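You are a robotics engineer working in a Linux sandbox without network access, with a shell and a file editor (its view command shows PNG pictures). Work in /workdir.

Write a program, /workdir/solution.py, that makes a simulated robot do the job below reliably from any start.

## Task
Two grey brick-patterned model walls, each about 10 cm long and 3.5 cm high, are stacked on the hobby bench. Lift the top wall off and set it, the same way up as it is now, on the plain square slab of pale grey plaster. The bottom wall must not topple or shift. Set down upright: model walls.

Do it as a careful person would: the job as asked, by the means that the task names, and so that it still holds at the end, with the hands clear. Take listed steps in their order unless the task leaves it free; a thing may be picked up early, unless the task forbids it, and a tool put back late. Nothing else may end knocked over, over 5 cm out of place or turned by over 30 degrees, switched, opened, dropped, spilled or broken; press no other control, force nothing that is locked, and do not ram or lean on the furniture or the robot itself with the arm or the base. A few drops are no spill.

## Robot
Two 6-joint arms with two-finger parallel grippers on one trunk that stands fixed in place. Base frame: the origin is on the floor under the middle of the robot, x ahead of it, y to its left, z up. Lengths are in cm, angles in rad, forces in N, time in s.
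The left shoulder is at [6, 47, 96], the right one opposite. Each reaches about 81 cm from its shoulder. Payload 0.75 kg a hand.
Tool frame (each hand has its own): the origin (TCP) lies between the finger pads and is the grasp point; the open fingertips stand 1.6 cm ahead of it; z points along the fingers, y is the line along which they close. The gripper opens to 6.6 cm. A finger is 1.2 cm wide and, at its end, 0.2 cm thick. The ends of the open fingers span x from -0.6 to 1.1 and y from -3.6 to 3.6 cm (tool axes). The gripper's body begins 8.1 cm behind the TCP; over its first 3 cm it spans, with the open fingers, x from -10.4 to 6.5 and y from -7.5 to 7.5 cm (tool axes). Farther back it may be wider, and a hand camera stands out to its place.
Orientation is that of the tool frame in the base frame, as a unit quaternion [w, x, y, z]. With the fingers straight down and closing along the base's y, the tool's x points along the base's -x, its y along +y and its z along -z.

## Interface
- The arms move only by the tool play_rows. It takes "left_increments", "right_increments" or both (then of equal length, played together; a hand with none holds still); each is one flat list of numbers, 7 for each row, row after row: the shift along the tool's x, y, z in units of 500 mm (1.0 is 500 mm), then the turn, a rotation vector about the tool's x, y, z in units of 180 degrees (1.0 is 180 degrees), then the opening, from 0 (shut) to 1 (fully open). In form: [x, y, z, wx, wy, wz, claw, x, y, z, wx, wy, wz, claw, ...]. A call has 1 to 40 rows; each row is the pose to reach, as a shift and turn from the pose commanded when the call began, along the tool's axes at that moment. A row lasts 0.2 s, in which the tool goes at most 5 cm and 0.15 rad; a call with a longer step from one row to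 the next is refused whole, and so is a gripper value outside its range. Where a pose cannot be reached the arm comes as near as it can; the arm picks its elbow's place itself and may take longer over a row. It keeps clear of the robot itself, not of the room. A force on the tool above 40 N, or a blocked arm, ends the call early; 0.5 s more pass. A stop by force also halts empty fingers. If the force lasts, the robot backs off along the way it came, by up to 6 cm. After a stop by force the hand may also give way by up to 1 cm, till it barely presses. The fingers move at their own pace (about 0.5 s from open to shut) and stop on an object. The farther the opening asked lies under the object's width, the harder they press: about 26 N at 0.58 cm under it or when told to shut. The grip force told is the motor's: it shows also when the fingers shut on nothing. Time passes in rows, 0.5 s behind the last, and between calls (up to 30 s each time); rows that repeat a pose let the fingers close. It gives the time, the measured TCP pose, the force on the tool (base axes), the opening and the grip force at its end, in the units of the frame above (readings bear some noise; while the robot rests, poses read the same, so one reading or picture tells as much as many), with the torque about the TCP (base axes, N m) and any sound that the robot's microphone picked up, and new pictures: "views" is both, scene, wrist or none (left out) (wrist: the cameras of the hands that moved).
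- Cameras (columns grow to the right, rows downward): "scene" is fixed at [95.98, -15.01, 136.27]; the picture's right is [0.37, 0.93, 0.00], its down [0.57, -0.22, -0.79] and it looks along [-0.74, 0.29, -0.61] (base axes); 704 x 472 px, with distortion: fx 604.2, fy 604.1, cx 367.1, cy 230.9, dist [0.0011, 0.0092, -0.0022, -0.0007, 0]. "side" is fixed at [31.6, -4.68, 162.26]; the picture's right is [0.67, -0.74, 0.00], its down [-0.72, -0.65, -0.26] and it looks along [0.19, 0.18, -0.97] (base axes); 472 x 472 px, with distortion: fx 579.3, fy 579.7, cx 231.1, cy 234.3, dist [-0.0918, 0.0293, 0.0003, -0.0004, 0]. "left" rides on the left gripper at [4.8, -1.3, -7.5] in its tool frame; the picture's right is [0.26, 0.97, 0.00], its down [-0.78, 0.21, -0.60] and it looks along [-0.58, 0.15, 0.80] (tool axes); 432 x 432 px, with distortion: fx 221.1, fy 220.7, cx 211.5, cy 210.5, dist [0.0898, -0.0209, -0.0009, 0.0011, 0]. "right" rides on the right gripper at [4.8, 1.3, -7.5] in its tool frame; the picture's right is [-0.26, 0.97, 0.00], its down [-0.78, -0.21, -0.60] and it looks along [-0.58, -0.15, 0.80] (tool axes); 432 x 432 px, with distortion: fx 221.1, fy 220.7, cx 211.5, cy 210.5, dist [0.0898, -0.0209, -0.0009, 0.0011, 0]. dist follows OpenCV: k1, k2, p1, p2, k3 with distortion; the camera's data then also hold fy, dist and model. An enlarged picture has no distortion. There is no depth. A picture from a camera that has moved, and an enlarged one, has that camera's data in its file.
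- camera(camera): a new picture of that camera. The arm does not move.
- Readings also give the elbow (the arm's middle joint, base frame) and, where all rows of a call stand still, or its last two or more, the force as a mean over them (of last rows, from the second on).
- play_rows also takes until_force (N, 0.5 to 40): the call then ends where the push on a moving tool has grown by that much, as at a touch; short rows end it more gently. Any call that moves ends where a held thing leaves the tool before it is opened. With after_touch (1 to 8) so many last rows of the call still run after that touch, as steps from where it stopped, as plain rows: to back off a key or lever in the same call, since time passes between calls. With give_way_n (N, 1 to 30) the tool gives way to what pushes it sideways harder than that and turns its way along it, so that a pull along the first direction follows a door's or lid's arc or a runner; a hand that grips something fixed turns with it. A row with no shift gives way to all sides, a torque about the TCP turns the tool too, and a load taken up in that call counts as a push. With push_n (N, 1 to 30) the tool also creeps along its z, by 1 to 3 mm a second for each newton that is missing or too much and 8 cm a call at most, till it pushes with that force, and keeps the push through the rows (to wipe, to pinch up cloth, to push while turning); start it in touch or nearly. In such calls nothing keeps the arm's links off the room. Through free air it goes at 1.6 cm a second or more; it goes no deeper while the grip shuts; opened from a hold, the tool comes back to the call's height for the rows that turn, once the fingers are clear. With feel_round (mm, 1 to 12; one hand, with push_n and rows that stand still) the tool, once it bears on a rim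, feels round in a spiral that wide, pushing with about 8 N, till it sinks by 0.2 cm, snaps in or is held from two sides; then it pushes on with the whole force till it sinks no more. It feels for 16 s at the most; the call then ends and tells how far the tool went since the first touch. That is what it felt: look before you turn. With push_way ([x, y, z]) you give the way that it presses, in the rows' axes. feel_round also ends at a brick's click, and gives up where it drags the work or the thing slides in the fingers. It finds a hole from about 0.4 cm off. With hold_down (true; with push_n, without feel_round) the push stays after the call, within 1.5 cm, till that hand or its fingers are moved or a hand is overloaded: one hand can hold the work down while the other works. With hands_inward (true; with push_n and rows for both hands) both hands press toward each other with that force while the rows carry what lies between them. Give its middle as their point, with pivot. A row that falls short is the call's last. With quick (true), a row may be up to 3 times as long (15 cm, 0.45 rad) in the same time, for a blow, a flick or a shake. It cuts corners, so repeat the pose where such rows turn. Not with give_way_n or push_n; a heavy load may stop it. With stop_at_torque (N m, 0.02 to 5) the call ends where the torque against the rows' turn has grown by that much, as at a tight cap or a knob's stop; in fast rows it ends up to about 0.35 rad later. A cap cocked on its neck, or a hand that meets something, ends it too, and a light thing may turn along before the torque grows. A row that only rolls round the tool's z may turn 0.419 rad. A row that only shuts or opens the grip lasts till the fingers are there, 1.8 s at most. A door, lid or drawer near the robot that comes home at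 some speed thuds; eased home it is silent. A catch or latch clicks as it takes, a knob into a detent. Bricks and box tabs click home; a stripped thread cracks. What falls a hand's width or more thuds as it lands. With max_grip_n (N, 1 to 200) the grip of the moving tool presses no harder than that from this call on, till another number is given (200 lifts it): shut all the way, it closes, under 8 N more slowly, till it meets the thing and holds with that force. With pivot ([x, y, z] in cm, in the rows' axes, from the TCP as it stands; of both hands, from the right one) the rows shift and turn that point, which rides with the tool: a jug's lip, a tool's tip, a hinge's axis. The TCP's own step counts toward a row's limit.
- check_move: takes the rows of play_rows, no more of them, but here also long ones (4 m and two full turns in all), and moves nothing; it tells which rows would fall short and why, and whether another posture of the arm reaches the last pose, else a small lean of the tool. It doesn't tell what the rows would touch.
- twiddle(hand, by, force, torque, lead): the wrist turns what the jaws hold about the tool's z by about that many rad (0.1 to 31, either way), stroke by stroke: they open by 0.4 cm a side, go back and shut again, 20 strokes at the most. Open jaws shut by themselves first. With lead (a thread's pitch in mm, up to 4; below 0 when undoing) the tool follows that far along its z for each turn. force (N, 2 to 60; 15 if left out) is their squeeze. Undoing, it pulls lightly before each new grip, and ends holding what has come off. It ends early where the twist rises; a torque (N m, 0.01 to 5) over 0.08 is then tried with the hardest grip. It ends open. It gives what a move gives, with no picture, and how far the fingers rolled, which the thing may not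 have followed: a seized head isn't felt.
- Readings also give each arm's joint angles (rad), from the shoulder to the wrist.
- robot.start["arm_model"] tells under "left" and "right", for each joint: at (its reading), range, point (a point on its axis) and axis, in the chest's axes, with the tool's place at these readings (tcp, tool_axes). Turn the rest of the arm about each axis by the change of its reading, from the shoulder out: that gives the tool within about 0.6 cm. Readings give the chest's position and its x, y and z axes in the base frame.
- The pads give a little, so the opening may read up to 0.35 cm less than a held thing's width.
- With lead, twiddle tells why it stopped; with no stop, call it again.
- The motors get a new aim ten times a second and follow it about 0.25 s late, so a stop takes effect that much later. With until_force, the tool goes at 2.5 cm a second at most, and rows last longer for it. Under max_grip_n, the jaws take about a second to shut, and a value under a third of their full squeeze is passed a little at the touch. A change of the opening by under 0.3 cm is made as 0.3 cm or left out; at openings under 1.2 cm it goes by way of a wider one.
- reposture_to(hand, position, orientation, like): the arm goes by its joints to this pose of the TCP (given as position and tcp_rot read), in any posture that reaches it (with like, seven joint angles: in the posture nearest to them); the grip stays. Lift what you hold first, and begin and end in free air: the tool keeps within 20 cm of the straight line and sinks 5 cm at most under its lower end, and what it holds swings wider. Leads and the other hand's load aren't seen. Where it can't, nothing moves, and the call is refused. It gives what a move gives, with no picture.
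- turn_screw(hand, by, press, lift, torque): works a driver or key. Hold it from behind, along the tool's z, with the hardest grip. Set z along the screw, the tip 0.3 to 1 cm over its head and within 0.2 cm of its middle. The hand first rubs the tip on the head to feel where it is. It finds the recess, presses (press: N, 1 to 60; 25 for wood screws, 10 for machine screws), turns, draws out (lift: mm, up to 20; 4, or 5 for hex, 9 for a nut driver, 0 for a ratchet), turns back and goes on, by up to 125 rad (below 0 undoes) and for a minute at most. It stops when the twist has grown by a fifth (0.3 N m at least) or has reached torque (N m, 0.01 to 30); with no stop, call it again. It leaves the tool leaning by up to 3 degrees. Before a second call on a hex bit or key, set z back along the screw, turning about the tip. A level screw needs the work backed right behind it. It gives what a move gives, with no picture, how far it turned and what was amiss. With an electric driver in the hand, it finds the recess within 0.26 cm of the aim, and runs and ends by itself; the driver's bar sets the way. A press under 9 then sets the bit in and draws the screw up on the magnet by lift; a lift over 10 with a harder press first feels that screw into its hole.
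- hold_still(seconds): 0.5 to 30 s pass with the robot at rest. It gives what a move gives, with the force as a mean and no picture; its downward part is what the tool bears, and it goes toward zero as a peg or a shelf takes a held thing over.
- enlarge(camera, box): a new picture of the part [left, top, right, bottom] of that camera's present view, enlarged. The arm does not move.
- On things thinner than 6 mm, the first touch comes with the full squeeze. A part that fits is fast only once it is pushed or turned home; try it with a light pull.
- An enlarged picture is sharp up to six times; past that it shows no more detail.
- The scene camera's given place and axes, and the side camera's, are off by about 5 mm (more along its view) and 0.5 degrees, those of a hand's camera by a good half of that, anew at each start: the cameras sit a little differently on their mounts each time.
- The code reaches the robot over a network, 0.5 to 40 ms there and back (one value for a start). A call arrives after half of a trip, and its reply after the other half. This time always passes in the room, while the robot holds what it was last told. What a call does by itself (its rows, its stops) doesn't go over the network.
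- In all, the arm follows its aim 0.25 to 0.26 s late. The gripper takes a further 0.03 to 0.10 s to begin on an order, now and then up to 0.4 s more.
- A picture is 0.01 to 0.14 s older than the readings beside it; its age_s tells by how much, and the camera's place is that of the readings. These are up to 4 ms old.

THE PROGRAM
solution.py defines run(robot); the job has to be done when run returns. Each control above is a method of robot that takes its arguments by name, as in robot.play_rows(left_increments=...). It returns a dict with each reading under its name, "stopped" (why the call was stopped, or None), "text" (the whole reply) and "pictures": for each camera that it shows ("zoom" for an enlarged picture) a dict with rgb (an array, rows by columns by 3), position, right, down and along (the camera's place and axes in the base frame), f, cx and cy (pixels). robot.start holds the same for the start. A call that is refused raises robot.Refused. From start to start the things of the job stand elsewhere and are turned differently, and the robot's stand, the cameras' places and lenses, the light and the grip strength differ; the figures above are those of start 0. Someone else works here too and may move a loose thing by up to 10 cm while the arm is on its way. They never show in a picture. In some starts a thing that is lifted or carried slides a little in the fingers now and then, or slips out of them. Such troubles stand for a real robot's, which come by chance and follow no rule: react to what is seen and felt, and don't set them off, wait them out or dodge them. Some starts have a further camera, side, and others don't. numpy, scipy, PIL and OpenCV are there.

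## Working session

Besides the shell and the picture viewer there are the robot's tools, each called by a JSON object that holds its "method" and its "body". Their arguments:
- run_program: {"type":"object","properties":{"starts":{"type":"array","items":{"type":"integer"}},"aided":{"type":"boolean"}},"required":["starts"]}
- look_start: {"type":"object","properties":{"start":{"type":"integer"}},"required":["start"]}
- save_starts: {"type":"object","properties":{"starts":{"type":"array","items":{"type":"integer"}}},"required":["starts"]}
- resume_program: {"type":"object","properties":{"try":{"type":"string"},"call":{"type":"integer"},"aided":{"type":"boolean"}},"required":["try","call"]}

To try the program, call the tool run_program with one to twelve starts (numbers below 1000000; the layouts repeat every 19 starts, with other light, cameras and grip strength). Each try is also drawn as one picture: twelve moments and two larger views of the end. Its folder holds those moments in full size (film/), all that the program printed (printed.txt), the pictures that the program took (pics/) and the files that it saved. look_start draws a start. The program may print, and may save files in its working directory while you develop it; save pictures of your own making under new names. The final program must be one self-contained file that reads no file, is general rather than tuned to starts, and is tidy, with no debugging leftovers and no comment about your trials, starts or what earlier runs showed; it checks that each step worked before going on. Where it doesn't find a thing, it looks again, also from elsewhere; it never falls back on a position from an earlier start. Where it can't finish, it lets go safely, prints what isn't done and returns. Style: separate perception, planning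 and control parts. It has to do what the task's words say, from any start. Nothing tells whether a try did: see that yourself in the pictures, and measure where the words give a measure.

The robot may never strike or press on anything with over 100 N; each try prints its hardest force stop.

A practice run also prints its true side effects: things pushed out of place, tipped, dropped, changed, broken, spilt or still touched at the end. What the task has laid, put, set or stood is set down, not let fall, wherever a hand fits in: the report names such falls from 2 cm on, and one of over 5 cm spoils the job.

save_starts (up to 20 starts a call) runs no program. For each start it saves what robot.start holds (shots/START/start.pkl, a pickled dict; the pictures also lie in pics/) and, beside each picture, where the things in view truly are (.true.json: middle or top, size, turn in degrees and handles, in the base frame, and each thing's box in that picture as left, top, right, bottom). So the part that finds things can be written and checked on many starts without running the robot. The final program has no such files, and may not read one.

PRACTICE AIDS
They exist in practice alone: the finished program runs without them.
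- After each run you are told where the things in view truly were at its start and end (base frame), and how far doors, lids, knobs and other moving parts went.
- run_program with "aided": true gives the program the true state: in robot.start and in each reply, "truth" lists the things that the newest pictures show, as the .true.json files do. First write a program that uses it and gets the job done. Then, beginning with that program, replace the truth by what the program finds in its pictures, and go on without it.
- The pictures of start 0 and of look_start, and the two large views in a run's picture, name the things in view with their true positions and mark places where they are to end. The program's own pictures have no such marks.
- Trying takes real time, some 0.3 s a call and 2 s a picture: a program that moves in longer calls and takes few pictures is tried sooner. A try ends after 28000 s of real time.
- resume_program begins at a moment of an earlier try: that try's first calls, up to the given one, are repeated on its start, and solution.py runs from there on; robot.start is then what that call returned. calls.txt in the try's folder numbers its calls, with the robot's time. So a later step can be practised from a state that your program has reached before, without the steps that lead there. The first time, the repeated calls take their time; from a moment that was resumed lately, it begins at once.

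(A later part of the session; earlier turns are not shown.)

```bash
cd /workdir && cat src/g_job.py
```

```text
class Job:
    """The steps of the job, each checked before the next, and the ways back from a setback."""
    ROUNDS = 14
    FAR, NEAR = [(10.0, 8.0), (8.0, 10.0), (12.0, 7.0)], (3.0, 3.5)
    HOVER, TOUCH_LAG, PRESS, LONG_SLIDE = 2.5, 0.45, 0.9, 1.2

    def __init__(self, robot):
        self.arms = [Arm(robot, side) for side in ("left", "right")]
        self.observer = Observer(robot, self.arms)
        self.setbacks = 0

    @property
    def world(self):
        return self.observer.world

    @property
    def partner(self):
        return self.arms[self.arm is self.arms[0]]

    def do(self):
        self.observer.survey(self.outlooks())
        setback = False
        for _ in range(self.ROUNDS):
            try:
                if setback:
                    self.recover()
                    setback = False
                if self.arm.held is None and self.world.wall_on_slab:
                    return self.finish()
                if self.arm.held is None:
                    self.take()
                self.deliver()
            except Setback as trouble:
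                print(f"Setback: {trouble}.")
                setback, self.setbacks = True, self.setbacks + 1
        raise Unfinished("there were too many setbacks")

    def outlooks(self):
        """Views of the bench from afar, each from elsewhere or with the arms out of the way."""
        yield from self.observer.fixed_views()
        for arm in self.arms:
            arm.park()
        yield from self.observer.fixed_views()
        for arm in self.arms:
            arm.travel(lookout(arm.chain, WORK_MIDDLE - 8.0 * arm.chain.sign * LEFT, 32.0))
            yield arm.side, arm.view()
            arm.park()

    # -------------------------------------------------------------- taking

    def take(self):
        """Approach in stages, with a look at each, grip the wall and lift it."""
        world, grasp = self.world, choose_grasp(self.arms, self.world)
        if grasp is None:
            self.drag_clear()
            world.lose("wall")
        arm = self.arm = grasp.arm
        self.partner.park()
        arm.travel(stand_off(grasp.tool(world.wall.pose), *self.FAR[self.setbacks % len(self.FAR)]))
        if "stack" in self.observer.notice_moves():
            raise Setback("the stack has been moved")
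        self.look_at_wall()
        arm.glide(stand_off(self.plan_grasp(arm).tool(world.wall.pose), *self.NEAR), pace=1.2)
        self.look_at_wall()
        grasp = self.plan_grasp(arm)
        arm.settle(stand_off(grasp.tool(world.wall.pose), *self.NEAR), within=0.4)
        arm.settle(grasp.tool(world.wall.pose), within=0.2)
        self.look_at_wall(close=True)
        self.lift(grasp)

    def plan_grasp(self, arm):
        grasp = choose_grasp(self.arms, self.world, arm)
        if grasp is None or grasp.arm is not arm:
            raise Setback("the wall is out of this arm's reach")
        return grasp

    def drag_clear(self):
        """Press on a fallen wall with the shut fingertips, and slide it to where it can be gripped."""
        world = self.world
        drag = None if world.on_base else choose_drag(self.arms, world)
        if drag is None:
            raise Unfinished("no arm can take the wall where it is")
        self.arm, tool, shift = drag
        self.partner.park()
        self.arm.travel(stand_off(tool, 5.0, 9.0))
        before = world.wall.pose
        self.look_at_wall()
        tool = tool.shifted(world.wall.pose.origin - before.origin)
        self.arm.grip(0.0)
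        self.arm.settle(tool.shifted(2.0 * UP), within=0.3)
        self.arm.glide(tool.shifted(-self.PRESS * UP), pace=0.5, learn=False)
        self.arm.glide(tool.shifted(shift - self.PRESS * UP), pace=0.4, learn=False)
        self.arm.glide(tool.shifted(shift + 6.0 * UP))
        world.wall = world.wall.moved(STILL.shifted(shift))

    def look_at_wall(self, close=False):
        if self.observer.sight_wall(self.arm, close) > (1.0 if close else 2.5):
            raise Setback("the wall has been moved")

    def lift(self, grasp):
        """Grip the wall and lift it.  If it slides far down in the fingers, put it back and take a fresh hold."""
        arm, world = self.arm, self.world
        tool, wall = grasp.tool(world.wall.pose), grasp.squared(world.wall.pose)
        for tries_left in (2, 1, 0):
            arm.settle(tool)
            arm.grip(grasp.loose_opening)
            arm.grip(0.0)
            arm.held = wall.inverse() @ arm.tool
            world.take_up(wall)
            if not arm.feels_wall():
                raise Setback("the fingers did not close on the wall")
            arm.glide(arm.tool.shifted(CARRY_GAP * UP), pace=0.5)
            if self.observer.sight_hold(arm) < self.LONG_SLIDE or not tries_left:
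                return
            self.set_down(wall)
            arm.release()

    # ---------------------------------------------------------- delivering

    def deliver(self):
        """Carry the wall to the slab, or to the bench for the next leg of its way, and stand it there."""
        arm, world, observer = self.arm, self.world, self.observer
        observer.notice_moves()
        for _ in range(4):
            place = self.plan_place()
            self.carry(place)
            if "slab" in observer.notice_moves():
                continue
            if place.on_slab:
                observer.sight_slab(arm)
            if np.linalg.norm((arm.load.pose.origin - place.pose(world).origin) * FLAT) < 1.5:
                break
        else:
            raise Setback("the wall's place is hard to come at")
        self.put_down(place)
        if not observer.sight_left_wall(arm):
            world.lose("wall")
        if place.on_slab:
            world.slab = observer.sight(arm, world.slab, [world.base, world.wall], False) or world.slab
        arm.park()

    def plan_place(self, aside=False):
        """The best place for the held wall: on its way to the slab or, aside, the nearest clear one."""
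        arm, places = self.arm, Destinations(self.arm, self.partner, self.world)
        place = places.nearest(arm.held, arm.load.pose) if aside else places.best(arm.held, arm.load.pose)
        if not np.isfinite(place.cost):
            raise Unfinished("there is no place within reach to stand the wall")
        return place

    def carry(self, place):
        arm, world = self.arm, self.world
        goal = place.pose(world).shifted(self.HOVER * UP) @ arm.held
        arm.follow([arm.joints_for(tool) for tool in carry_path(arm, goal, [world.base, world.slab])])
        self.observer.sight_hold(arm)

    def put_down(self, place):
        """From just above a place, take a last look, stand the wall there and draw the fingers back."""
        arm, world = self.arm, self.world
        arm.glide(place.pose(world).shifted(1.5 * UP) @ arm.held)
        self.observer.sight_hold(arm)
        if place.on_slab:
            self.observer.sight_slab(arm, close=True)
        self.set_down(place.pose(world))
        arm.release()
        arm.glide(stand_off(arm.tool, 3.0, 4.0))
        arm.glide(stand_off(arm.tool, 7.0, 5.0), pace=1.2)

    def set_down(self, wall):
        """Lower the wall in small steps till the arm stops following: then the wall is borne."""
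        arm = self.arm
        goal = wall @ arm.held
        above = min(arm.tool.origin[2] - goal.origin[2], 1.0)
        arm.glide(goal.shifted(max(above, 0.3) * UP))
        for height in np.arange(above - 0.4, -2.0, -0.3):
            arm.glide(goal.shifted(height * UP), learn=False)
            reached = arm.tool.origin[2] - goal.origin[2]
            if reached - height > self.TOUCH_LAG and reached < 0.9:
                arm.relax()
                self.world.wall = self.world.wall.at(wall)
                return
            if reached - height > 3 * self.TOUCH_LAG:
                break
        self.world.bench.rule_out(wall.origin)
        self.world.missing.add("slab")
        raise Setback("the wall is not borne at the height that it should be")

    def put_aside(self):
        place = self.plan_place(aside=True)
        self.carry(place)
        self.put_down(place)

    # -------------------------------------------------- setbacks and the end

    def recover(self):
        """Back away from the trouble, and look for whatever is missing."""
        arm, world = self.arm, self.world
        if arm.feels_wall():
            arm.rise(arm.tool.origin[2] + 1.5)
            self.observer.sight_hold(arm)
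        else:
            self.withdraw()
        if world.stacked and world.missing:
            return self.observer.survey(self.outlooks())
        if "wall" in world.missing:
            arm.glide(stand_off(arm.tool, 6.0, 0.0), pace=1.2)
            if not self.observer.sight_left_wall(arm):
                arm.park()
                self.observer.find_wall(self.outlooks())
        if "slab" in world.missing:
            self.observer.find_slab(self.outlooks())
        world.missing.clear()

    def withdraw(self):
        """Open the fingers and raise them; a wall that they should have held is missing."""
        arm, world = self.arm, self.world
        if arm.held is not None:
            world.wall, arm.held = arm.load, None
            world.missing.add("wall")
        arm.grip(FULL_OPENING)
        arm.rise(BENCH_Z + 14.0)

    def finish(self):
        self.arm.park()
        if not self.observer.base_stands(self.outlooks()):
            print("The bottom wall can't be seen standing in its place.")
        print("The top wall stands on the slab.")

    def give_up(self, errors):
        """Stand the wall aside if it is held, let go and take the hands away, as far as each of these works."""
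        steps = [self.put_aside] if self.arm.feels_wall() else []
        for step in steps + [self.withdraw] + [arm.park for arm in self.arms]:
            with suppress(*errors):
                step()


def run(robot):
    job, errors = Job(robot), (Unfinished, Setback, robot.Refused)
    try:
        job.do()
    except errors as reason:
        print(f"Not done: the top wall does not stand on the slab, since {reason}.")
        job.give_up(errors)
```

```bash
cd /workdir && cat src/a_geometry.py src/b_view.py
```

```text
"""Lift the top model wall off the stack and stand it on the plaster slab.

The fixed cameras find the things, a hand camera measures them against the
fingers, and the wall is carried level, close over the bench.  Where no one
arm reaches both places, one arm stands the wall on a clear spot of the bench
and the other takes it from there.  Lengths are in cm, angles in rad.
"""
from contextlib import suppress
from dataclasses import dataclass, field, replace
from functools import cached_property
from itertools import product

import cv2
import numpy as np
from scipy.spatial.transform import Rotation

BENCH_Z, BENCH_THICKNESS = 80.0, 4.5
WALL_SIZE = np.array([10.0, 2.2, 3.6])
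SLAB_SIZE = np.array([9.0, 9.0, 1.8])
BRICK_LENGTH, BRICK_HEIGHT = 2.0, 1.2
FULL_OPENING, PAD_AHEAD = 6.6, 1.2
WORK_MIDDLE, WORK_EXTENT = np.array([60.0, 0.0, BENCH_Z]), (14.0, 40.0)
FARTHEST_X, MOVE_RANGE = 76.0, 13.0
AHEAD, LEFT, UP = np.eye(3)
FLAT = AHEAD + LEFT


class Setback(Exception):
    """A step did not work; the job goes on from a fresh look."""


class Unfinished(Exception):
    """The job can't be finished."""


# ================================================================== geometry

def first(items):
    return items[0]


def turn(vector):
    """Rotation matrix (or a stack of them) of a rotation vector."""
    return Rotation.from_rotvec(vector).as_matrix()


def turn_of(matrix):
    return Rotation.from_matrix(matrix).as_rotvec()


def about(axis, angle):
    """Rotation matrix about a unit axis; an array of angles gives an array of matrices."""
    skew = np.cross(np.eye(3), axis)
    angle = np.asarray(angle, float)[..., None, None]
    return np.eye(3) + np.sin(angle) * skew + (1 - np.cos(angle)) * (skew @ skew)


def unit(vectors):
    return vectors / np.maximum(np.linalg.norm(vectors, axis=-1, keepdims=True), 1e-9)


def wrap(angle, period=2 * np.pi):
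    return (angle + period / 2) % period - period / 2


@dataclass(frozen=True, eq=False)
class Pose:
    """A frame, or an array of frames: its origin, and its axes as the columns of a matrix."""
    origin: np.ndarray
    axes: np.ndarray

    @staticmethod
    def level(origin, heading):
        return Pose(np.array(origin, float), about(UP, heading))

    def __matmul__(self, other):
        return Pose(self.origin + (self.axes @ other.origin[..., None])[..., 0], self.axes @ other.axes)

    def __getitem__(self, index):
        return Pose(self.origin[index], self.axes[index])

    def inverse(self):
        return Pose(-self.origin @ self.axes, self.axes.T)

    def place(self, points):
        if self.origin.ndim == 1:
            return points @ self.axes.T + self.origin
        return points @ np.swapaxes(self.axes, -1, -2) + self.origin[..., None, :]

    def local(self, points):
        return (points - self.origin) @ self.axes

    def shifted(self, shift):
        return Pose(self.origin + shift, self.axes)

    def toward(self, other, share):
        return Pose(self.origin + share * (other.origin - self.origin),
                    turn(share * turn_of(other.axes @ self.axes.T)) @ self.axes)

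    def apart(self, other):
        """Distance and angle to another pose."""
        return (np.linalg.norm(other.origin - self.origin),
                np.linalg.norm(turn_of(other.axes @ self.axes.T)))

    @property
    def heading(self):
        return np.arctan2(self.axes[..., 1, 0], self.axes[..., 0, 0])


STILL = Pose(np.zeros(3), np.eye(3))
HALF_TURN = Pose.level(np.zeros(3), np.pi)
UPRIGHT, ON_SIDE, ON_END = np.eye(3), about(AHEAD, np.pi / 2), about(LEFT, np.pi / 2)


@dataclass(frozen=True, eq=False)
class Block:
    """A box with rounded edges: a wall, the stack of both, or the slab."""
    pose: Pose
    size: np.ndarray
    rounding: float
    bricks: bool

    @staticmethod
    def wall(x=0.0, y=0.0, heading=0.0, foot=BENCH_Z, storeys=1):
        size = WALL_SIZE * [1, 1, storeys]
        return Block(Pose.level([x, y, foot + size[2] / 2], heading), size, 0.15, True)

    @staticmethod
    def slab(x=0.0, y=0.0, heading=0.0):
        return Block(Pose.level([x, y, BENCH_Z + SLAB_SIZE[2] / 2], heading), SLAB_SIZE, 0.3, False)

    def moved(self, motion):
        return replace(self, pose=motion @ self.pose)

    def at(self, pose):
        return replace(self, pose=pose)

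    def resting(self, axes, foot=BENCH_Z):
        """The block over the origin, with these axes and its lowest corner at this height."""
        return self.at(Pose((foot + np.abs(axes[2]) @ self.size / 2) * UP, axes))

    def levelled(self):
        """The block, turned the shortest way onto one of its faces."""
        rises = self.pose.axes[2]
        upward = self.pose.axes @ (np.sign(rises) * (np.abs(rises) == np.abs(rises).max()))
        lean = np.arccos(min(upward[2], 1.0))
        return self.at(Pose(self.pose.origin, turn(lean * unit(np.cross(upward, UP))) @ self.pose.axes))

    @property
    def level(self):
        return np.abs(self.pose.axes[2]).max() > 0.99999

    @property
    def top(self):
        return self.corners()[:, 2].max()

    def lattice(self, count, share=1.0):
        """Points spread evenly through this share of the block, `count` along each edge."""
        shares = np.array(list(product(np.linspace(-share / 2, share / 2, count), repeat=3)))
        return self.pose.place(shares * self.size)

    def corners(self):
        return self.lattice(2)

    def distance(self, points):
        """How far points lie outside the block."""
        beyond = np.abs(self.pose.local(points)) - self.size / 2
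        return np.linalg.norm(np.maximum(beyond, 0.0), axis=-1)

    def in_line(self, eye, points, margin=0.0):
        """Whether the lines of sight from the eye through the points meet the block."""
        start = self.pose.local(eye)
        rays = self.pose.local(points) - start
        rays = np.where(np.abs(rays) < 1e-9, 1e-9, rays)
        half = self.size / 2 + margin
        a, b = (-half - start) / rays, (half - start) / rays
        enter, leave = np.minimum(a, b).max(-1), np.maximum(a, b).min(-1)
        return (enter < leave) & (leave > 0)

    def outline(self, eye, spacing):
        """Points on the edges with their tangents and outward normals, and the angle of view that
        each stands for (0 off the silhouette).  The eye may be an array of shape (n, 1, 3)."""
        core = self.size / 2 - self.rounding
        points, pieces, one, other = [], [], [], []
        for k, s1, s2 in product(range(3), (-1, 1), (-1, 1)):
            along, n1, n2 = np.roll(np.eye(3), -k, axis=0) * [[1], [s1], [s2]]
            count = max(3, int(round(self.size[k] / spacing)))
            for share in (np.arange(count) + 0.5) / count * 2 - 1:
                points.append((along * share + n1 + n2) * core)
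                pieces.append(along * self.size / count), one.append(n1), other.append(n2)
        points, pieces, one, other = map(np.array, (points, pieces, one, other))
        sight = self.pose.local(eye) - points
        a, b = (sight * one).sum(-1, keepdims=True), (sight * other).sum(-1, keepdims=True)
        normals = unit(np.abs(b) * one + np.abs(a) * other)
        back = self.pose.axes.T
        return (self.pose.place(points + self.rounding * normals), unit(pieces) @ back,
                normals @ back, (a * b < 0)[..., 0] * angle_of_view(pieces, sight))

    def joints(self, eye, spacing):
        """Points on the mortar joints that face the eye, with their tangents, the angle of view
        that each stands for and the step to the next joint."""
        half = self.size / 2
        face = half - self.rounding / 3
        x, y, z = np.eye(3)
        lines = [(x * at + z * side * face[2], y, z * side, x * BRICK_LENGTH)
                 for at, side in product(np.arange(BRICK_LENGTH - half[0], half[0] - 0.1, BRICK_LENGTH), (-1, 1))]
        for at, side in product(np.arange(BRICK_HEIGHT - half[2], half[2] - 0.1, BRICK_HEIGHT), (-1, 1)):
            lines.append((z * at + x * side * face[0], y, x * side, z * BRICK_HEIGHT))
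            lines.append((z * at + y * side * face[1], x, y * side, z * BRICK_HEIGHT))
        rows, eye = [], self.pose.local(eye)
        for middle, along, outward, pitch in lines if self.bricks else []:
            if unit(eye - middle) @ outward > 0.15:
                span = half @ along - 0.35
                count = min(10, int(2 * span / spacing) + 2)
                rows += [(middle + at * along, along * 2 * (half @ along) / count, pitch)
                         for at in np.linspace(-span, span, count)]
        points, pieces, pitches = np.reshape(rows, (-1, 3, 3)).transpose(1, 0, 2)
        back = self.pose.axes.T
        return self.pose.place(points), unit(pieces) @ back, angle_of_view(pieces, eye - points), pitches @ back


def headroom(points, obstacles, margin):
    """How high the points are above the bench, or above the level obstacles that they are within `margin` of."""
    ground = np.full(len(points), BENCH_Z)
    for block in obstacles:
        over = (np.abs(block.pose.local(points)) < block.size / 2 + margin)[:, :2].all(1)
        ground[over] = np.maximum(ground[over], block.top)
    return (points[:, 2] - ground).min()


def dropped(block, supports):
    """The block, let fall straight down onto one of its faces."""
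    flat = block.levelled()
    return flat.at(flat.pose.shifted(-headroom(flat.lattice(7), supports, -0.5) * UP))


def angle_of_view(pieces, sights):
    return np.linalg.norm(np.cross(pieces, sights), axis=-1) / (sights * sights).sum(-1)


class Chain:
    """Kinematics of one arm, with the lengths taken from the robot's model of it.
    The six joints are: yaw, shoulder, elbow, forearm roll, wrist pitch, hand roll."""
    MOVING = [0, 1, 3, 4, 5, 6]

    def __init__(self, start, side):
        model = start["arm_model"][side]
        shoulder, elbow, wrist = np.array(model["point"])[[1, 3, 5]]
        self.shoulder = shoulder + start["chest position"]
        self.upper, self.fore, self.hand = np.linalg.norm(
            [elbow - shoulder, wrist - elbow, model["tcp"] - wrist], axis=1)
        self.reach = self.upper + self.fore + self.hand
        self.sign = np.sign(model["axis"][0][2])
        upper = (elbow - shoulder) @ about(UP, self.sign * model["at"][0])
        self.crook = np.arctan2(upper[0], upper[2]) - model["at"][1]
        self.limits = np.array(model["range"])[self.MOVING]

    def wrist(self, tool):
        return tool.origin - self.hand * tool.axes[..., 2]

    def slack(self, tool):
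        """How much farther the arm could stretch with the tool in this pose."""
        return self.upper + self.fore - np.linalg.norm(self.wrist(tool) - self.shoulder, axis=-1)

    def drawn_in(self, tool, slack):
        """The pose, moved toward the shoulder if need be so that this much slack is left."""
        outward = unit((self.wrist(tool) - self.shoulder) * FLAT)
        while self.slack(tool) < slack and (self.wrist(tool) - self.shoulder) @ outward > 1:
            tool = tool.shifted(-0.02 * outward)
        return tool

    def joints(self, tool):
        x, y, z = np.moveaxis(self.wrist(tool) - self.shoulder, -1, 0)
        span = np.minimum(np.sqrt(x * x + y * y + z * z), self.upper + self.fore - 1e-6)
        heading, slope = np.arctan2(y, x), np.arctan2(np.hypot(x, y), z)
        excess = (self.upper ** 2 - self.fore ** 2) / span
        upper = slope - np.arccos((span + excess) / (2 * self.upper)) - self.crook
        fore = slope + np.arccos((span - excess) / (2 * self.fore))
        hand = about(LEFT, -fore) @ about(UP, -heading) @ tool.axes
        return np.stack([self.sign * heading, upper, fore - upper,
                         self.sign * np.arctan2(hand[..., 1, 2], hand[..., 0, 2]),
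                         np.arccos(np.clip(hand[..., 2, 2], -1, 1)),
                         self.sign * np.arctan2(hand[..., 2, 1], -hand[..., 2, 0])], -1)

    def elbow(self, joints):
        axes = about(UP, self.sign * joints[0]) @ about(LEFT, joints[1] + self.crook)
        return self.shoulder + self.upper * axes[:, 2]

    def tool(self, joints):
        yaw, shoulder, elbow, roll, pitch, spin = joints
        fore = about(UP, self.sign * yaw) @ about(LEFT, shoulder + elbow)
        axes = fore @ about(UP, self.sign * roll) @ about(LEFT, pitch) @ about(UP, self.sign * spin)
        return Pose(self.elbow(joints) + self.fore * fore[:, 2] + self.hand * axes[:, 2], axes)


# ================================================================ perception

class View:
    """A picture with its camera, and the colour measures that the fits use."""
    BURNT = 248

    def __init__(self, picture, camera=None):
        axes = np.column_stack([picture["right"], picture["down"], picture["along"]])
        self.camera = camera or Pose(np.array(picture["position"], float), axes)
        self.focal = np.array([picture["f"], picture.get("fy", picture["f"])], float)
        self.centre = np.array([picture["cx"], picture["cy"]], float)
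        self.dist = np.array(picture.get("dist", np.zeros(5)), float)
        self.rgb = cv2.GaussianBlur(np.asarray(picture["rgb"], np.float32), (0, 0), 0.6)
        self.bright = self.rgb.mean(2)
        self.chroma = self.rgb[..., 0] - self.rgb[..., 2]
        self.open = np.ones(self.bright.shape, np.uint8)

    @property
    def eye(self):
        return self.camera.origin

    def project(self, points):
        """Pixels of points; far outside the picture for what the lens can't see."""
        local = self.camera.local(points)
        x, y = np.moveaxis(local[..., :2] / np.maximum(local[..., 2:], 0.05), -1, 0)
        k1, k2, p1, p2, k3 = self.dist
        r2 = x * x + y * y
        bent = np.minimum(r2, 2.0)
        radial = 1 + bent * (k1 + bent * (k2 + bent * k3))
        flat = np.stack([x * radial + 2 * p1 * x * y + p2 * (r2 + 2 * x * x),
                         y * radial + 2 * p2 * x * y + p1 * (r2 + 2 * y * y)], -1)
        return np.clip(flat * self.focal + self.centre, -5000, 5000)

    def pixel_size(self, points):
        return np.maximum(self.camera.local(points)[..., 2:], 0.5) / self.focal[0]

    @staticmethod
    def read(image, pixels):
        """Values of an image at pixels, 0 outside it."""
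        count = int(np.prod(pixels.shape[:-1]))
        grid = np.zeros((count // 1024 + 1, 1024, 2), np.float32)
        grid.reshape(-1, 2)[:count] = pixels.reshape(-1, 2)
        values = cv2.remap(image, grid, None, cv2.INTER_LINEAR)
        return values.reshape(-1, *image.shape[2:])[:count].reshape(pixels.shape[:-1] + image.shape[2:])

    def sees(self, pixels):
        inside = ((pixels > 1) & (pixels < np.array(self.open.shape[::-1]) - 2)).all(-1)
        return inside & (self.read(self.open, pixels) > 0)

    def hide(self, points, margin=3):
        """Leave out the part of the picture that the hull of these points covers."""
        hull = cv2.convexHull(np.round(self.project(points)).astype(np.int32))
        cv2.fillConvexPoly(self.open, hull, 0)
        cv2.polylines(self.open, [hull], True, 0, 2 * margin)

    def wood(self):
        """Brightness and chroma of the bare bench.  Where the picture is burnt out, its blue still tells them."""
        pixels = self.project(np.mgrid[52:74:0.7, -50:50:0.7, BENCH_Z:BENCH_Z + 1].reshape(3, -1).T)
        colours = self.read(self.rgb, pixels[self.sees(pixels)])
        bright, chroma, blue = colours.mean(1), colours[:, 0] - colours[:, 2], colours[:, 2]
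        timber = (chroma > 0.35 * bright) & (bright > 60) | (colours[:, 0] > self.BURNT)
        if timber.sum() < 20:
            return 160.0, 100.0
        lit = timber & (bright > 0.6 * np.percentile(bright[timber], 93))
        bright, chroma, blue = (np.median(values[lit]) for values in (bright, chroma, blue))
        return max(bright, 1.33 * blue), max(chroma, 0.62 * blue)

    def greyness(self):
        """1 where a pixel has the colour of plaster, 0 on wood and on what is black."""
        bright, chroma = self.wood()
        shade = self.bright / bright
        limit = np.interp(shade, [0.2, 0.5, 1.2, 1.45], [0.2, 0.44, 0.48, 0.25])
        pale = np.clip((limit - self.chroma / chroma) / 0.16 + 0.5, 0, 1)
        white = np.clip((self.rgb[..., 2] - min(bright, 225)) / 20, 0, 1)
        pale = np.where(self.rgb[..., 0] > self.BURNT, np.minimum(pale, white), pale)
        return (pale * np.clip((shade - 0.15) / 0.1, 0, 1)).astype(np.float32)

    def blank(self, pixels):
        """Whether the picture is burnt white all round these pixels, so that it can show no edge there."""
        return self.read(cv2.erode(self.rgb[..., 2], np.ones((5, 5), np.uint8)), pixels) > self.BURNT - 15

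    def grooves(self):
        """1 on thin dark lines, such as mortar joints, and 0 elsewhere."""
        around = cv2.morphologyEx(self.bright, cv2.MORPH_CLOSE, np.ones((11, 11), np.uint8))
        return np.clip(((around - self.bright) / (around + 15) - 0.04) / 0.1, 0, 1)

    def find_edges(self, points, tangents, normals, reach, kind):
        """Look along each normal, up to `reach` pixels, for an edge of the given kind.
        Returns its offset in pixels and how clear it is (0 to 1)."""
        size = self.pixel_size(points)
        steps = np.arange(-np.ceil(reach) - 2, np.ceil(reach) + 2.1, 0.5)
        across = points[:, None] + (normals * size)[:, None] * steps[:, None]
        pixels = self.project(across[:, None] + (tangents * size)[:, None, None] * np.array([-1.2, 0, 1.2])[:, None, None])
        colour = self.read(self.rgb, pixels).mean(1)
        seen = self.sees(pixels).all(1)
        bright, chroma = colour.mean(-1), colour[..., 0] - colour[..., 2]
        level = (bright * seen).sum(1, keepdims=True) / np.maximum(seen.sum(1, keepdims=True), 1) + 15
        rise = (bright[:, 5:-1] - bright[:, 1:-5]) / level
        if kind == "joint":
            answer = 2 * (np.minimum(bright[:, 6:], bright[:, :-6]) - bright[:, 3:-3]) / level
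        elif kind == "finger":
            answer = rise
        else:
            answer = np.hypot(np.maximum(chroma[:, 5:-1] - chroma[:, 1:-5], 0) / level * 1.5, 0.4 * rise)
        steps, valid = steps[3:-3], seen[:, 6:] & seen[:, :-6]
        near = np.exp(-0.5 * (steps / reach) ** 2) * (np.abs(steps) <= reach)
        best = np.clip(np.argmax(answer * near * valid, 1), 1, len(steps) - 2)
        rows = np.arange(len(points))
        before, peak, after = (answer[rows, best + k] for k in (-1, 0, 1))
        shift = np.clip(0.5 * (after - before) / np.maximum(2 * peak - before - after, 1e-6), -1, 1)
        usable = valid[rows, best - 1] & valid[rows, best + 1] & valid[:, len(steps) // 2]
        return steps[best] + 0.5 * shift, np.clip((peak - 0.02) / 0.2, 0, 1) * usable


def small_motion(vector, pivot):
    """The motion that shifts by a vector's first three numbers and turns about a pivot by its last three."""
    axes = turn(vector[..., 3:])
    return Pose(pivot + vector[..., :3] - axes @ pivot, axes)


def align(view, marks, pivot, spread, start=None, reaches=(6, 4, 3, 2.5, 2, 2)):
    """Find the small motion that lays a model's edges on those in the picture.

    marks(motion, reach) gives the model's points, their normals, the offset and clarity
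    of the edge found at each, and the length in pixels that each stands for.  Spread is
    the covariance of the motion.  Returns its vector and the share of the edges found.
    """
    vector = np.zeros(6) if start is None else np.array(start, float)
    stiffness = np.linalg.inv(spread)
    agreed = 0.0
    for reach in reaches:
        points, normals, offsets, clarity, lengths = marks(small_motion(vector, pivot), reach)
        if len(points) < 8:
            return vector, 0.0
        rows = np.hstack([normals, np.cross(points - pivot - vector[:3], normals)]) / view.pixel_size(points)
        step = np.zeros(6)
        for scale in (0.6 * reach, 0.4 * reach, max(0.25 * reach, 0.7), max(0.2 * reach, 0.7)):
            misses = offsets - rows @ step
            trust = 0.3 * clarity * np.minimum(lengths / 4, 2) / (1 + (misses / scale) ** 2)
            step = np.linalg.solve(rows.T @ (rows * trust[:, None]) + stiffness,
                                   rows.T @ (trust * offsets) - stiffness @ vector)
        vector = vector + step
        agreed = np.average((np.abs(offsets - rows @ step) < 0.75 * reach) & (clarity > 0.1), weights=lengths)
    return vector, agreed
```

```bash
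cd /workdir && cat src/e_plan.py src/f_arm.py
```

```text
# ================================================================== planning

TILTS = np.radians(np.arange(30, 61, 3))
OFFSETS = np.array([0.0, 0.7, 1.4, 2.1])
SKEWS = np.radians([0] + [side * angle for angle in (2, 4, 6, 9, 12, 15, 19, 24, 30) for side in (1, -1)])
LEAST_SLACK = 0.4
CARRY_GAP = 2.3
RELAY_COST, DETOUR_COST = 5.0, 60.0

# Points on the hand, in the tool frame: the open fingers, and the front of the gripper's body.
FINGER_POINTS = np.array([[x, side * y, z] for side in (-1, 1)
                          for x, y, z in ((0.8, 3.6, 1.8), (1.3, 4.8, -1.0), (1.8, 5.5, -4.5))])
SHUT_FINGER_POINTS = FINGER_POINTS - FULL_OPENING / 2 * np.sign(FINGER_POINTS) * LEFT
BODY_POINTS = np.array([[x, share * y, z] for share in (-1.0, -0.5, 0.0, 0.5, 1.0)
                        for x, y, z in ((2.5, 7.5, -8.1), (6.5, 3.5, -8.1), (6.5, 3.5, -11.1), (-11.0, 3.5, -8.1))])
WALL_LINE = np.linspace(-0.42, 0.42, 5)[:, None] * WALL_SIZE[0] * AHEAD


def quarter_rolls(wall):
    """By how many quarter turns about its length a wall in this pose has toppled; none if it stands on end."""
    x, y, z = wall.axes[2]
    return 0 if abs(x) > 0.7 else round(np.arctan2(y, z) / (np.pi / 2))


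def hold(tilt, offset, rolls=0):
    """The tool in the frame of a wall that has toppled by so many quarter turns: it points along the wall and down,
    closes across it, and its pads meet `offset` short of the middle, and a little above it if the wall lies flat."""
    axes = about(LEFT, np.pi - tilt)
    tool = Pose(0.5 * (rolls % 2) * UP - offset * AHEAD - PAD_AHEAD * axes[:, 2], axes)
    return Pose(np.zeros(3), about(AHEAD, -rolls * np.pi / 2)) @ tool


def span(held):
    """The width of the wall between the fingers."""
    return WALL_SIZE[np.argmax(np.abs(held.axes[:, 1]))]


def skewed(tool, skew):
    """The tool, turned about the vertical through its pads."""
    axes = about(UP, skew) @ tool.axes
    return Pose(tool.origin + PAD_AHEAD * (tool.axes - axes)[..., 2], axes)


def lack(value, enough, scale):
    """The cost of a value that falls short of what is enough."""
    return (np.maximum(enough - value, 0.0) / scale) ** 2


def strain(arm, tools, obstacles, finger_points=FINGER_POINTS):
    """What each of these tool poses costs in reach, joint travel and nearness to things."""
    read = arm.as_read(tools)
    slack = arm.chain.slack(read)
    cost = np.full(slack.shape, np.inf)
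    near = slack >= LEAST_SLACK
    tools, slack, joints = tools[near], slack[near], arm.chain.joints(read[near])
    travel = np.minimum(joints - arm.chain.limits[:, 0], arm.chain.limits[:, 1] - joints)[:, [0, 1, 3, 4, 5]].min(1)
    body, fingers = tools.place(BODY_POINTS), tools.place(finger_points)
    room = np.where(fingers[..., 2].min(1) > BENCH_Z, body[..., 2].min(1) - BENCH_Z, 0.0)
    for block in obstacles:
        room = np.minimum(room, block.distance(np.concatenate([body, fingers], 1)).min(1))
    total = (lack(slack, 3.0, 0.8) + lack(slack, 2.0, 0.4) + lack(joints[:, 4], 0.6, 0.22) + lack(travel, 0.5, 0.15)
             + lack(-np.abs(joints[:, 3]), -1.9, 0.3) + lack(room, 2.5, 0.8) + lack(room, 1.6, 0.25))
    cost[near] = np.where((travel > 0.05) & (joints[:, 4] > 0.15) & (room > 0.3), total, np.inf)
    return cost


def crowding(walls, obstacles, bench=None):
    """What each of these poses of the wall costs in nearness to things and to the bench's edge."""
    line = walls.place(WALL_LINE)
    room = np.full(line.shape[:-2], 10.0)
    if bench is not None:
        room = np.minimum(bench.at(line).min(-1), bench.at(walls.origin) - 1.0)
    for block in obstacles:
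        flat = line * FLAT + block.pose.origin[2] * UP
        room = np.minimum(room, block.distance(flat).min(-1))
    return np.where(room > 1.6, lack(room, 5.0, 1.4) + lack(room, 2.4, 0.25), np.inf)


def slab_places(world):
    """Poses of the wall on the slab, with their costs: best in the middle and across the corners."""
    steps = np.array([0.0, -0.6, 0.6, -1.2, 1.2])
    x, y, heading = (a.ravel() for a in np.meshgrid(steps, steps, np.radians(np.arange(-180, 180, 4))))
    middle = world.slab.pose.origin + (SLAB_SIZE[2] + WALL_SIZE[2]) / 2 * UP
    walls = Pose.level(middle + np.column_stack([x, y, 0 * x]), heading)
    askew = wrap(heading - world.slab.pose.heading - np.pi / 4, np.pi / 2)
    cost = 2.0 * (x * x + y * y) + 0.8 * askew ** 2 + np.minimum(crowding(walls, [world.base]), 6.0)
    return walls, cost


def bench_places(world, attitude):
    """Poses of the wall on the clear bench between the arms, with their costs."""
    x, y, heading = np.mgrid[46:68:1.0, -24:24:1.2, -np.pi:np.pi - 0.01:np.pi / 24].reshape(3, -1)
    walls = Pose.level(np.column_stack([x, y, 0 * x]), heading) @ Block.wall().resting(attitude).pose
    cost = crowding(walls, [world.base, world.slab], world.bench)
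    return walls[np.isfinite(cost)], cost[np.isfinite(cost)]


@dataclass(frozen=True, eq=False)
class Grasp:
    """Which arm takes the wall, from which end, with what hold, and how far askew the fingers come at it."""
    arm: object
    end: Pose
    held: Pose
    skew: float

    @property
    def loose_opening(self):
        """An opening at which the fingers are just clear of the wall."""
        return min(span(self.held) + 1.0 + 4.0 * abs(self.skew), FULL_OPENING)

    def tool(self, wall):
        return skewed(wall @ self.end @ self.held, self.skew)

    def squared(self, wall):
        """The wall's frame once the fingers have closed on it, with x pointing away from the hand."""
        return self.tool(wall) @ self.held.inverse()


def grip_cost(tilt, offset):
    return ((tilt - np.radians(39)) / np.radians(11)) ** 2 + 2.8 * offset ** 2


def skew_cost(skew, stacked):
    """Fingers that close askew turn the wall, which on the stack drags at the bottom wall."""
    angle = np.abs(skew)
    return np.interp(angle, [0.0, 0.07, 0.2, 0.26, 0.53], [0.0, 2.3, 18.0, 22.0, 70.0]) if stacked else angle / 0.1


def swing_cost(walls, obstacles):
    """The wall mustn't come close to an obstacle as it is turned from the first of these poses to another."""
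    rooms = np.array([block.distance(walls.place(WALL_LINE)).min(-1) for block in obstacles])
    return np.where((rooms > np.minimum(rooms[:, :1] - 0.1, 3.0)).all(0), 0.0, np.inf)


def best_grasps(arm, world):
    """The ways for this arm to take the wall, with their costs, cheapest first."""
    wall, obstacles, found = world.wall.pose, [world.base, world.slab], []
    for end, tilt, offset in product((STILL, HALF_TURN), TILTS, OFFSETS):
        held = hold(tilt, offset, quarter_rolls(wall @ end))
        tools = skewed(wall @ end @ held, SKEWS)
        costs = strain(arm, tools, obstacles) + skew_cost(SKEWS, world.on_base)
        costs += swing_cost(tools @ held.inverse(), obstacles)
        if np.isfinite(costs.min()):
            found.append((costs.min() + grip_cost(tilt, offset), Grasp(arm, end, held, SKEWS[np.argmin(costs)])))
    return sorted(found, key=first)


def onward_costs(arm, world, walls):
    """What it costs this arm to take the wall from each of these poses to the slab, if need be by a detour."""
    places, costs = slab_places(world)
    best = np.full(len(walls.origin), np.inf)
    for tilt, offset in product(TILTS[1::2], OFFSETS[::2]):
        finish = (costs + strain(arm, places @ hold(tilt, offset), [world.base])).min(initial=DETOUR_COST)
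        finish += grip_cost(tilt, offset)
        for end, skew in product((STILL, HALF_TURN), (0.0, -0.2, 0.2, -0.4, 0.4)):
            tools = skewed(walls @ (end @ hold(tilt, offset)), skew)
            best = np.minimum(best, finish + skew_cost(skew, False) + strain(arm, tools, [world.base, world.slab]))
    return best


@dataclass(frozen=True, eq=False)
class Place:
    """A pose for the wall; one on the slab is kept in the slab's frame, so that it follows new sightings."""
    cost: float
    on_slab: bool = False
    local: Pose = STILL

    def pose(self, world):
        return world.slab.pose @ self.local if self.on_slab else self.local


class Destinations:
    """Where an arm can leave the wall: on the slab, or on the bench for the other arm.  A wall that has
    toppled can't be set upright with that hold; it is stood on its end, to be taken anew."""

    def __init__(self, arm, partner, world):
        self.arm, self.world = arm, world
        self.upending = quarter_rolls(world.wall.pose) != 0
        self.takers = [partner, arm] if self.upending else [partner]
        self.on_slab = slab_places(world)

    @cached_property
    def on_bench(self):
        walls, costs = bench_places(self.world, ON_END if self.upending else UPRIGHT)
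        reached = np.linalg.norm(walls.origin - self.arm.chain.shoulder, axis=1) < self.arm.chain.reach
        return walls[reached], costs[reached]

    @cached_property
    def relays(self):
        walls, costs = self.on_bench
        return walls, costs + RELAY_COST + np.min([onward_costs(arm, self.world, walls) for arm in self.takers], 0)

    def best(self, held, now):
        """The cheapest place, given the tool's pose in the wall's frame and the wall's pose now."""
        place = Place(np.inf)
        if not self.upending:
            cost, wall = self.cheapest(*self.on_slab, held, now, [self.world.base])
            place = Place(cost, True, self.world.slab.pose.inverse() @ wall)
        if place.cost > RELAY_COST:
            place = min(place, self.bench_place(*self.relays, held, now, 0.1), key=lambda place: place.cost)
        return place

    def nearest(self, held, now):
        """A clear place on the bench close by."""
        return self.bench_place(*self.on_bench, held, now, 0.5)

    def bench_place(self, walls, costs, held, now, cost_per_cm):
        costs = costs + cost_per_cm * np.linalg.norm(walls.origin - now.origin, axis=1)
        cost, wall = self.cheapest(walls, costs, held, now, [self.world.base, self.world.slab])
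        return Place(cost, False, wall)

    def cheapest(self, walls, costs, held, now, obstacles):
        if not len(costs):
            return np.inf, STILL
        turning = np.arccos(np.clip(((walls.axes * now.axes).sum((1, 2)) - 1) / 2, -1, 1))
        costs = costs + strain(self.arm, walls @ held, obstacles) + 0.6 * turning
        return costs.min(), walls[np.argmin(costs)]


def choose_grasp(arms, world, at_hand=None):
    """The grasp that begins the cheapest way to the slab, or None.  An arm that is at hand is favoured."""
    least, choice = np.inf, None
    for arm, partner in (arms[::-1], arms) if at_hand is arms[1] else (arms, arms[::-1]):
        destinations = Destinations(arm, partner, world)
        for cost, grasp in best_grasps(arm, world):
            cost += 100.0 * (at_hand is partner)
            if cost < least:
                cost += destinations.best(grasp.held, grasp.squared(world.wall.pose)).cost
                if cost < least:
                    least, choice = cost, grasp
    return choice


def choose_drag(arms, world):
    """For a fallen wall that no arm can grip: the arm that is to drag it clear, the pose in which its
    shut fingertips rest on the wall, and the shift.  None if there is no such way."""
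    wall, obstacles = world.wall.pose, [world.base, world.slab]
    distance, angle = np.mgrid[0:8:1.5, 0:2 * np.pi:np.pi / 12].reshape(2, -1)
    shifts = Pose.level(distance[:, None] * (about(UP, angle) @ AHEAD), 0 * angle)
    ends = shifts @ Block.wall(*wall.origin[:2], wall.heading).pose
    costs = distance + crowding(ends, obstacles, world.bench) + np.min([onward_costs(arm, world, ends) for arm in arms], 0)
    for share in (0.15, 0.4, 0.7):
        costs += swing_cost(Pose(share * shifts.origin, shifts.axes) @ wall, obstacles)
    spot = wall.origin + (WALL_SIZE[np.argmax(np.abs(wall.axes[2]))] / 2) * UP
    least, choice = np.inf, None
    for arm, tilt in product(arms, (0.3, 0.5, 0.7, 0.9)):
        tool = pointing(arm.chain, spot, tilt) @ STILL.shifted(-FINGER_POINTS[0] * (AHEAD + UP))
        strains = strain(arm, shifts @ tool, [world.base], SHUT_FINGER_POINTS)
        totals = np.where(distance > 0, costs + strains + strains[0] + 4.0 * tilt, np.inf)
        if totals.min() < least:
            least, choice = totals.min(), (arm, tool, shifts.origin[np.argmin(totals)])
    return choice


def stand_off(tool, back, up):
    """The tool's pose, drawn back level and raised."""
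    return tool.shifted(up * UP - back * unit(tool.axes[:, 2] * FLAT))


def pointing(chain, spot, tilt):
    """The tool at a spot, pointing down and, by this tilt, away from the arm's shoulder."""
    x, y, _ = spot - chain.shoulder
    return Pose(spot, about(UP, np.arctan2(y, x)) @ about(LEFT, np.pi - tilt))


def lookout(chain, spot, distance):
    """A pose from which an arm's hand camera has a steep view of a spot, clear of the fingers."""
    return pointing(chain, spot, 0.6) @ STILL.shifted(-distance * (UP + 0.1 * AHEAD))


def eased(count):
    """Shares of a way, from above 0 to 1, with a gentle start and end."""
    even = np.arange(1, count + 1) / count
    return even - 0.6 * np.sin(2 * np.pi * even) / (2 * np.pi)


def joint_path(start, goal):
    """Joint angles, one set a row, that move all joints in step."""
    count = int(np.max(np.abs(goal - start) / [0.04, 0.04, 0.06, 0.1, 0.1, 0.1])) + 2
    return start + eased(count)[:, None] * (goal - start)


def level_path(chain, start, goal):
    """Tool poses, one a row, that turn the shortest way and keep the wrist on a straight line."""
    distance, angle = start.apart(goal)
    tools = []
    for share in eased(int(max(distance / 0.9, angle / 0.06)) + 2):
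        tool = start.toward(goal, share)
        wrist = (1 - share) * chain.wrist(start) + share * chain.wrist(goal)
        tools.append(tool.shifted((wrist - chain.wrist(tool)) * FLAT))
    return tools


def carry_path(arm, goal, obstacles):
    """Tool poses that take the held wall to a goal, as low as is safe over the bench and the obstacles."""
    start = arm.as_true(arm.goal)
    if start.axes[2] @ goal.axes[2] > 0.6:
        tools = level_path(arm.chain, start, goal)
    else:
        tools = [arm.as_true(joints) for joints in joint_path(arm.goal, arm.joints_for(goal))]
    points = np.vstack([BODY_POINTS, FINGER_POINTS, Block.wall().at(arm.held.inverse()).lattice(5)])
    places = np.array([tool.origin for tool in tools])
    needed = places[:, 2] + [CARRY_GAP - headroom(tool.place(points), obstacles, 2.5) for tool in tools]
    needed = np.maximum(needed, min(start.origin[2], goal.origin[2]))
    needed[[0, -1]] = np.maximum(needed[[0, -1]], places[[0, -1], 2])
    rows = np.arange(len(tools))
    heights = (needed - 0.4 * np.abs(rows[:, None] - rows)).max(1)
    return [tool.shifted((height - tool.origin[2]) * UP) for tool, height in zip(tools, heights)]


# =================================================================== control

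class Arm:
    """One arm: moves it along paths and knows where its fingers truly are.

    The joints stick, so each is aimed a little beyond its goal, by a lead that is
    learnt for either direction.  The fingers lie off their reading by `flex`, in the
    tool frame, and by `shift`; both come from the hand camera.
    """
    SAG = np.array([0.0, 0.015, 0.0, 0.0, 0.005, 0.0])
    PLAY = np.array([0.004, 0.041, 0.0115, 0.004, 0.0075, 0.002])
    LOAD = np.array([0.0, 0.006, 0.001, 0.0, 0.001, 0.0])
    ENCODER_STEP = 0.0015
    STRETCHED, STALLS = 2.5, 6
    MOST_FLEX = 3.0, 0.2

    def __init__(self, robot, side):
        self.robot, self.side = robot, side
        self.chain = Chain(robot.start, side)
        self.reading = robot.start
        self.command = None
        self.way = np.ones(6)
        self.middle, self.goal = -self.SAG, self.joints
        self.opening = FULL_OPENING
        self.shift, self.flex = np.zeros(3), STILL
        self.held = None
        picture = robot.start["pictures"].get(side) or robot.camera(camera=side)["pictures"][side]
        self.mount = self.tool.inverse() @ View(picture).camera
        self.calibrated = self.calibrate(picture)

    # ------------------------------------------------------------ readings

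    @property
    def joints(self):
        return np.array(self.reading[self.side + "_joint angles"])[Chain.MOVING]

    @property
    def width(self):
        return self.reading[self.side + "_grip_width"]

    @property
    def tool(self):
        return self.as_true(self.joints)

    @property
    def load(self):
        """The held wall, where it is now."""
        return Block.wall().at(self.tool @ self.held.inverse())

    def feels_wall(self):
        return self.held is not None and self.opening == 0.0 and abs(self.width - span(self.held)) < 0.6

    def as_true(self, joints):
        return (self.chain.tool(joints) @ self.flex).shifted(self.shift)

    def as_read(self, tool):
        return tool.shifted(-self.shift) @ self.flex.inverse()

    def accept(self, tool):
        """Take note that the fingers truly are in this pose, if they can be that far from their reading."""
        flex = self.chain.tool(self.joints).inverse() @ tool.shifted(-self.shift)
        credible = np.less(STILL.apart(flex), self.MOST_FLEX).all()
        if credible:
            self.flex = flex
        return credible

    def calibrate(self, picture):
        mount, agreed = calibrate_mount(picture, self.mount, self.width)
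        if agreed > 0.7:
            self.mount = mount
        return agreed > 0.7

    def view(self, whole=False):
        """A new picture of the hand camera: whole, or without the fingers and what they hold."""
        picture = self.robot.camera(camera=self.side)["pictures"][self.side]
        if not self.calibrated and self.held is None:
            self.calibrated = self.calibrate(picture)
        view = View(picture, self.tool @ self.mount)
        if not whole:
            hide_fingers(view, self.tool, self.width)
            if self.held is not None:
                view.hide(self.load.corners())
        return view

    def hide_in(self, view):
        """Leave this arm out of another camera's picture."""
        cube = 5.0 * np.array(list(product((-1, 1), repeat=3)))
        tool = self.tool
        ends = [self.chain.shoulder, self.chain.elbow(self.joints), self.chain.wrist(tool), tool.place(-13.0 * UP)]
        for inner, outer in zip(ends, ends[1:]):
            view.hide(np.vstack([inner + cube, outer + cube]))
        view.hide(tool.place(np.array(list(product((-10.4, 4.0), (-7.5, 7.5), (-8.0, -14.0))))))
        for fingers in np.split(FINGER_POINTS, 2):
            view.hide(tool.place(np.vstack([fingers, fingers * [-1, 0.8, 1], fingers - 4 * UP])), 5)
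        if self.held is not None:
            view.hide(self.load.corners(), 5)

    # --------------------------------------------------------------- moves

    def take_command(self):
        """Command the present pose outright, since rows count from the pose last commanded."""
        joints = self.joints + self.middle
        pose = self.chain.drawn_in(self.chain.tool(joints), LEAST_SLACK / 2)
        x, y, z, w = Rotation.from_matrix(pose.axes).as_quat()
        self.reading = self.robot.reposture_to(hand=self.side, position=pose.origin.tolist(), orientation=[w, x, y, z],
                                               like=np.insert(joints, 2, 0.0).tolist())
        self.command, self.goal = pose, self.joints

    def play_poses(self, poses):
        """Command these poses one a row, in finer rows where they lie too far apart."""
        rows, last = [], self.command
        for pose in poses:
            distance, angle = last.apart(pose)
            count = int(max(distance / 4.5, angle / 0.14)) + 1
            rows += [last.toward(pose, (k + 1) / count) for k in range(count)]
            last = pose
        for begin in range(0, len(rows), 40):
            batch = rows[begin:begin + 40]
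            steps = [self.command.inverse() @ pose for pose in batch]
            numbers = [[*step.origin / 50, *turn_of(step.axes) / np.pi, self.opening / FULL_OPENING] for step in steps]
            self.reading = self.robot.play_rows(**{self.side + "_increments": np.ravel(numbers).tolist()})
            self.command = batch[-1]
            if self.reading["stopped"]:
                self.command, self.goal = None, self.joints
                raise Setback(self.reading["stopped"])

    def follow(self, path, learn=True):
        """Go through these joint angles, one set a row.  In a stretched arm the joints' own
        friction can read as a great force; such a stop is passed by going on from there."""
        for stops_left in range(self.STALLS, -1, -1):
            try:
                return self.drive(path, learn)
            except Setback:
                stretched = self.chain.slack(self.chain.tool(self.joints)) < self.STRETCHED
                if not (stops_left and stretched and (self.held is None or self.feels_wall())):
                    raise
                path = path[np.argmin(np.linalg.norm(np.subtract(path, self.joints), axis=1)):]

    def drive(self, path, learn):
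        if self.command is None:
            self.take_command()
        path = np.vstack([self.goal, path])
        ways = np.sign(np.diff(path, axis=0))
        moving = (np.ptp(path, axis=0) > self.ENCODER_STEP) | (ways == self.way).all(0)
        path, ways = np.where(moving, path, path[0]), np.where(moving, ways, self.way)
        aims = path + self.middle - (self.held is not None) * self.LOAD + np.vstack([ways[0], ways]) * self.PLAY / 2
        self.play_poses([self.chain.tool(aim) for aim in [*aims, aims[-1]]])
        self.goal, self.way = path[-1], ways[-1]
        if learn:
            missing = 0.75 * np.clip(self.goal - self.joints, -0.025, 0.025)
            self.middle, self.goal = self.middle + missing, self.goal - missing

    def joints_for(self, tool):
        return self.chain.joints(self.chain.drawn_in(self.as_read(tool), LEAST_SLACK / 2))

    def swing(self, tool):
        """Go to a pose through free air, all joints in step."""
        self.follow(joint_path(self.goal, self.joints_for(tool)))

    def glide(self, tool, pace=0.8, learn=True):
        """Go to a pose in a straight line, by about `pace` cm a row."""
        start = self.as_true(self.goal)
        distance, angle = start.apart(tool)
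        shares = eased(int(max(distance, 15 * angle) / pace) + 1)
        self.follow([self.joints_for(start.toward(tool, share)) for share in shares], learn)

    def settle(self, tool, within=0.15):
        """Close in on a pose, and make sure that the arm has got near it."""
        for _ in range(3):
            distance, angle = self.tool.apart(tool)
            if max(distance, 8 * angle) < within:
                return
            self.glide(tool)
        if self.tool.apart(tool)[0] > 0.7:
            raise Setback(f"the {self.side} hand doesn't get to its place")

    def grip(self, opening):
        if self.command is None:
            self.take_command()
        self.opening = opening
        self.play_poses([self.command] * 3)

    def release(self):
        """Open gently, so that the wall can settle between the fingers."""
        self.grip(span(self.held) + 0.8)
        self.held = None
        self.grip(FULL_OPENING)

    def relax(self):
        """Stop pressing: aim the joints at where they are."""
        self.goal = self.joints
        self.play_poses([self.chain.tool(self.goal + self.middle)] * 2)

    def rise(self, height):
        """Back off upward until the fingers are at this height."""
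        tool = self.tool
        climb = height - tool.origin[2]
        if climb > 0.5:
            self.glide(tool.shifted(climb * (UP - 0.5 * tool.axes[:, 2] * FLAT)), pace=1.2)

    def travel(self, tool):
        """Go to a pose that is well above the bench, by way of free air."""
        if self.tool.apart(tool)[0] > 4.0:
            self.rise(min(BENCH_Z + 15.0, tool.origin[2]))
        self.swing(tool)

    def park(self):
        home = Pose(self.chain.shoulder + [27.0, 5.0 * self.chain.sign, 10.0], about(LEFT, np.pi))
        if self.tool.apart(home)[0] > 6.0:
            self.travel(home)
```

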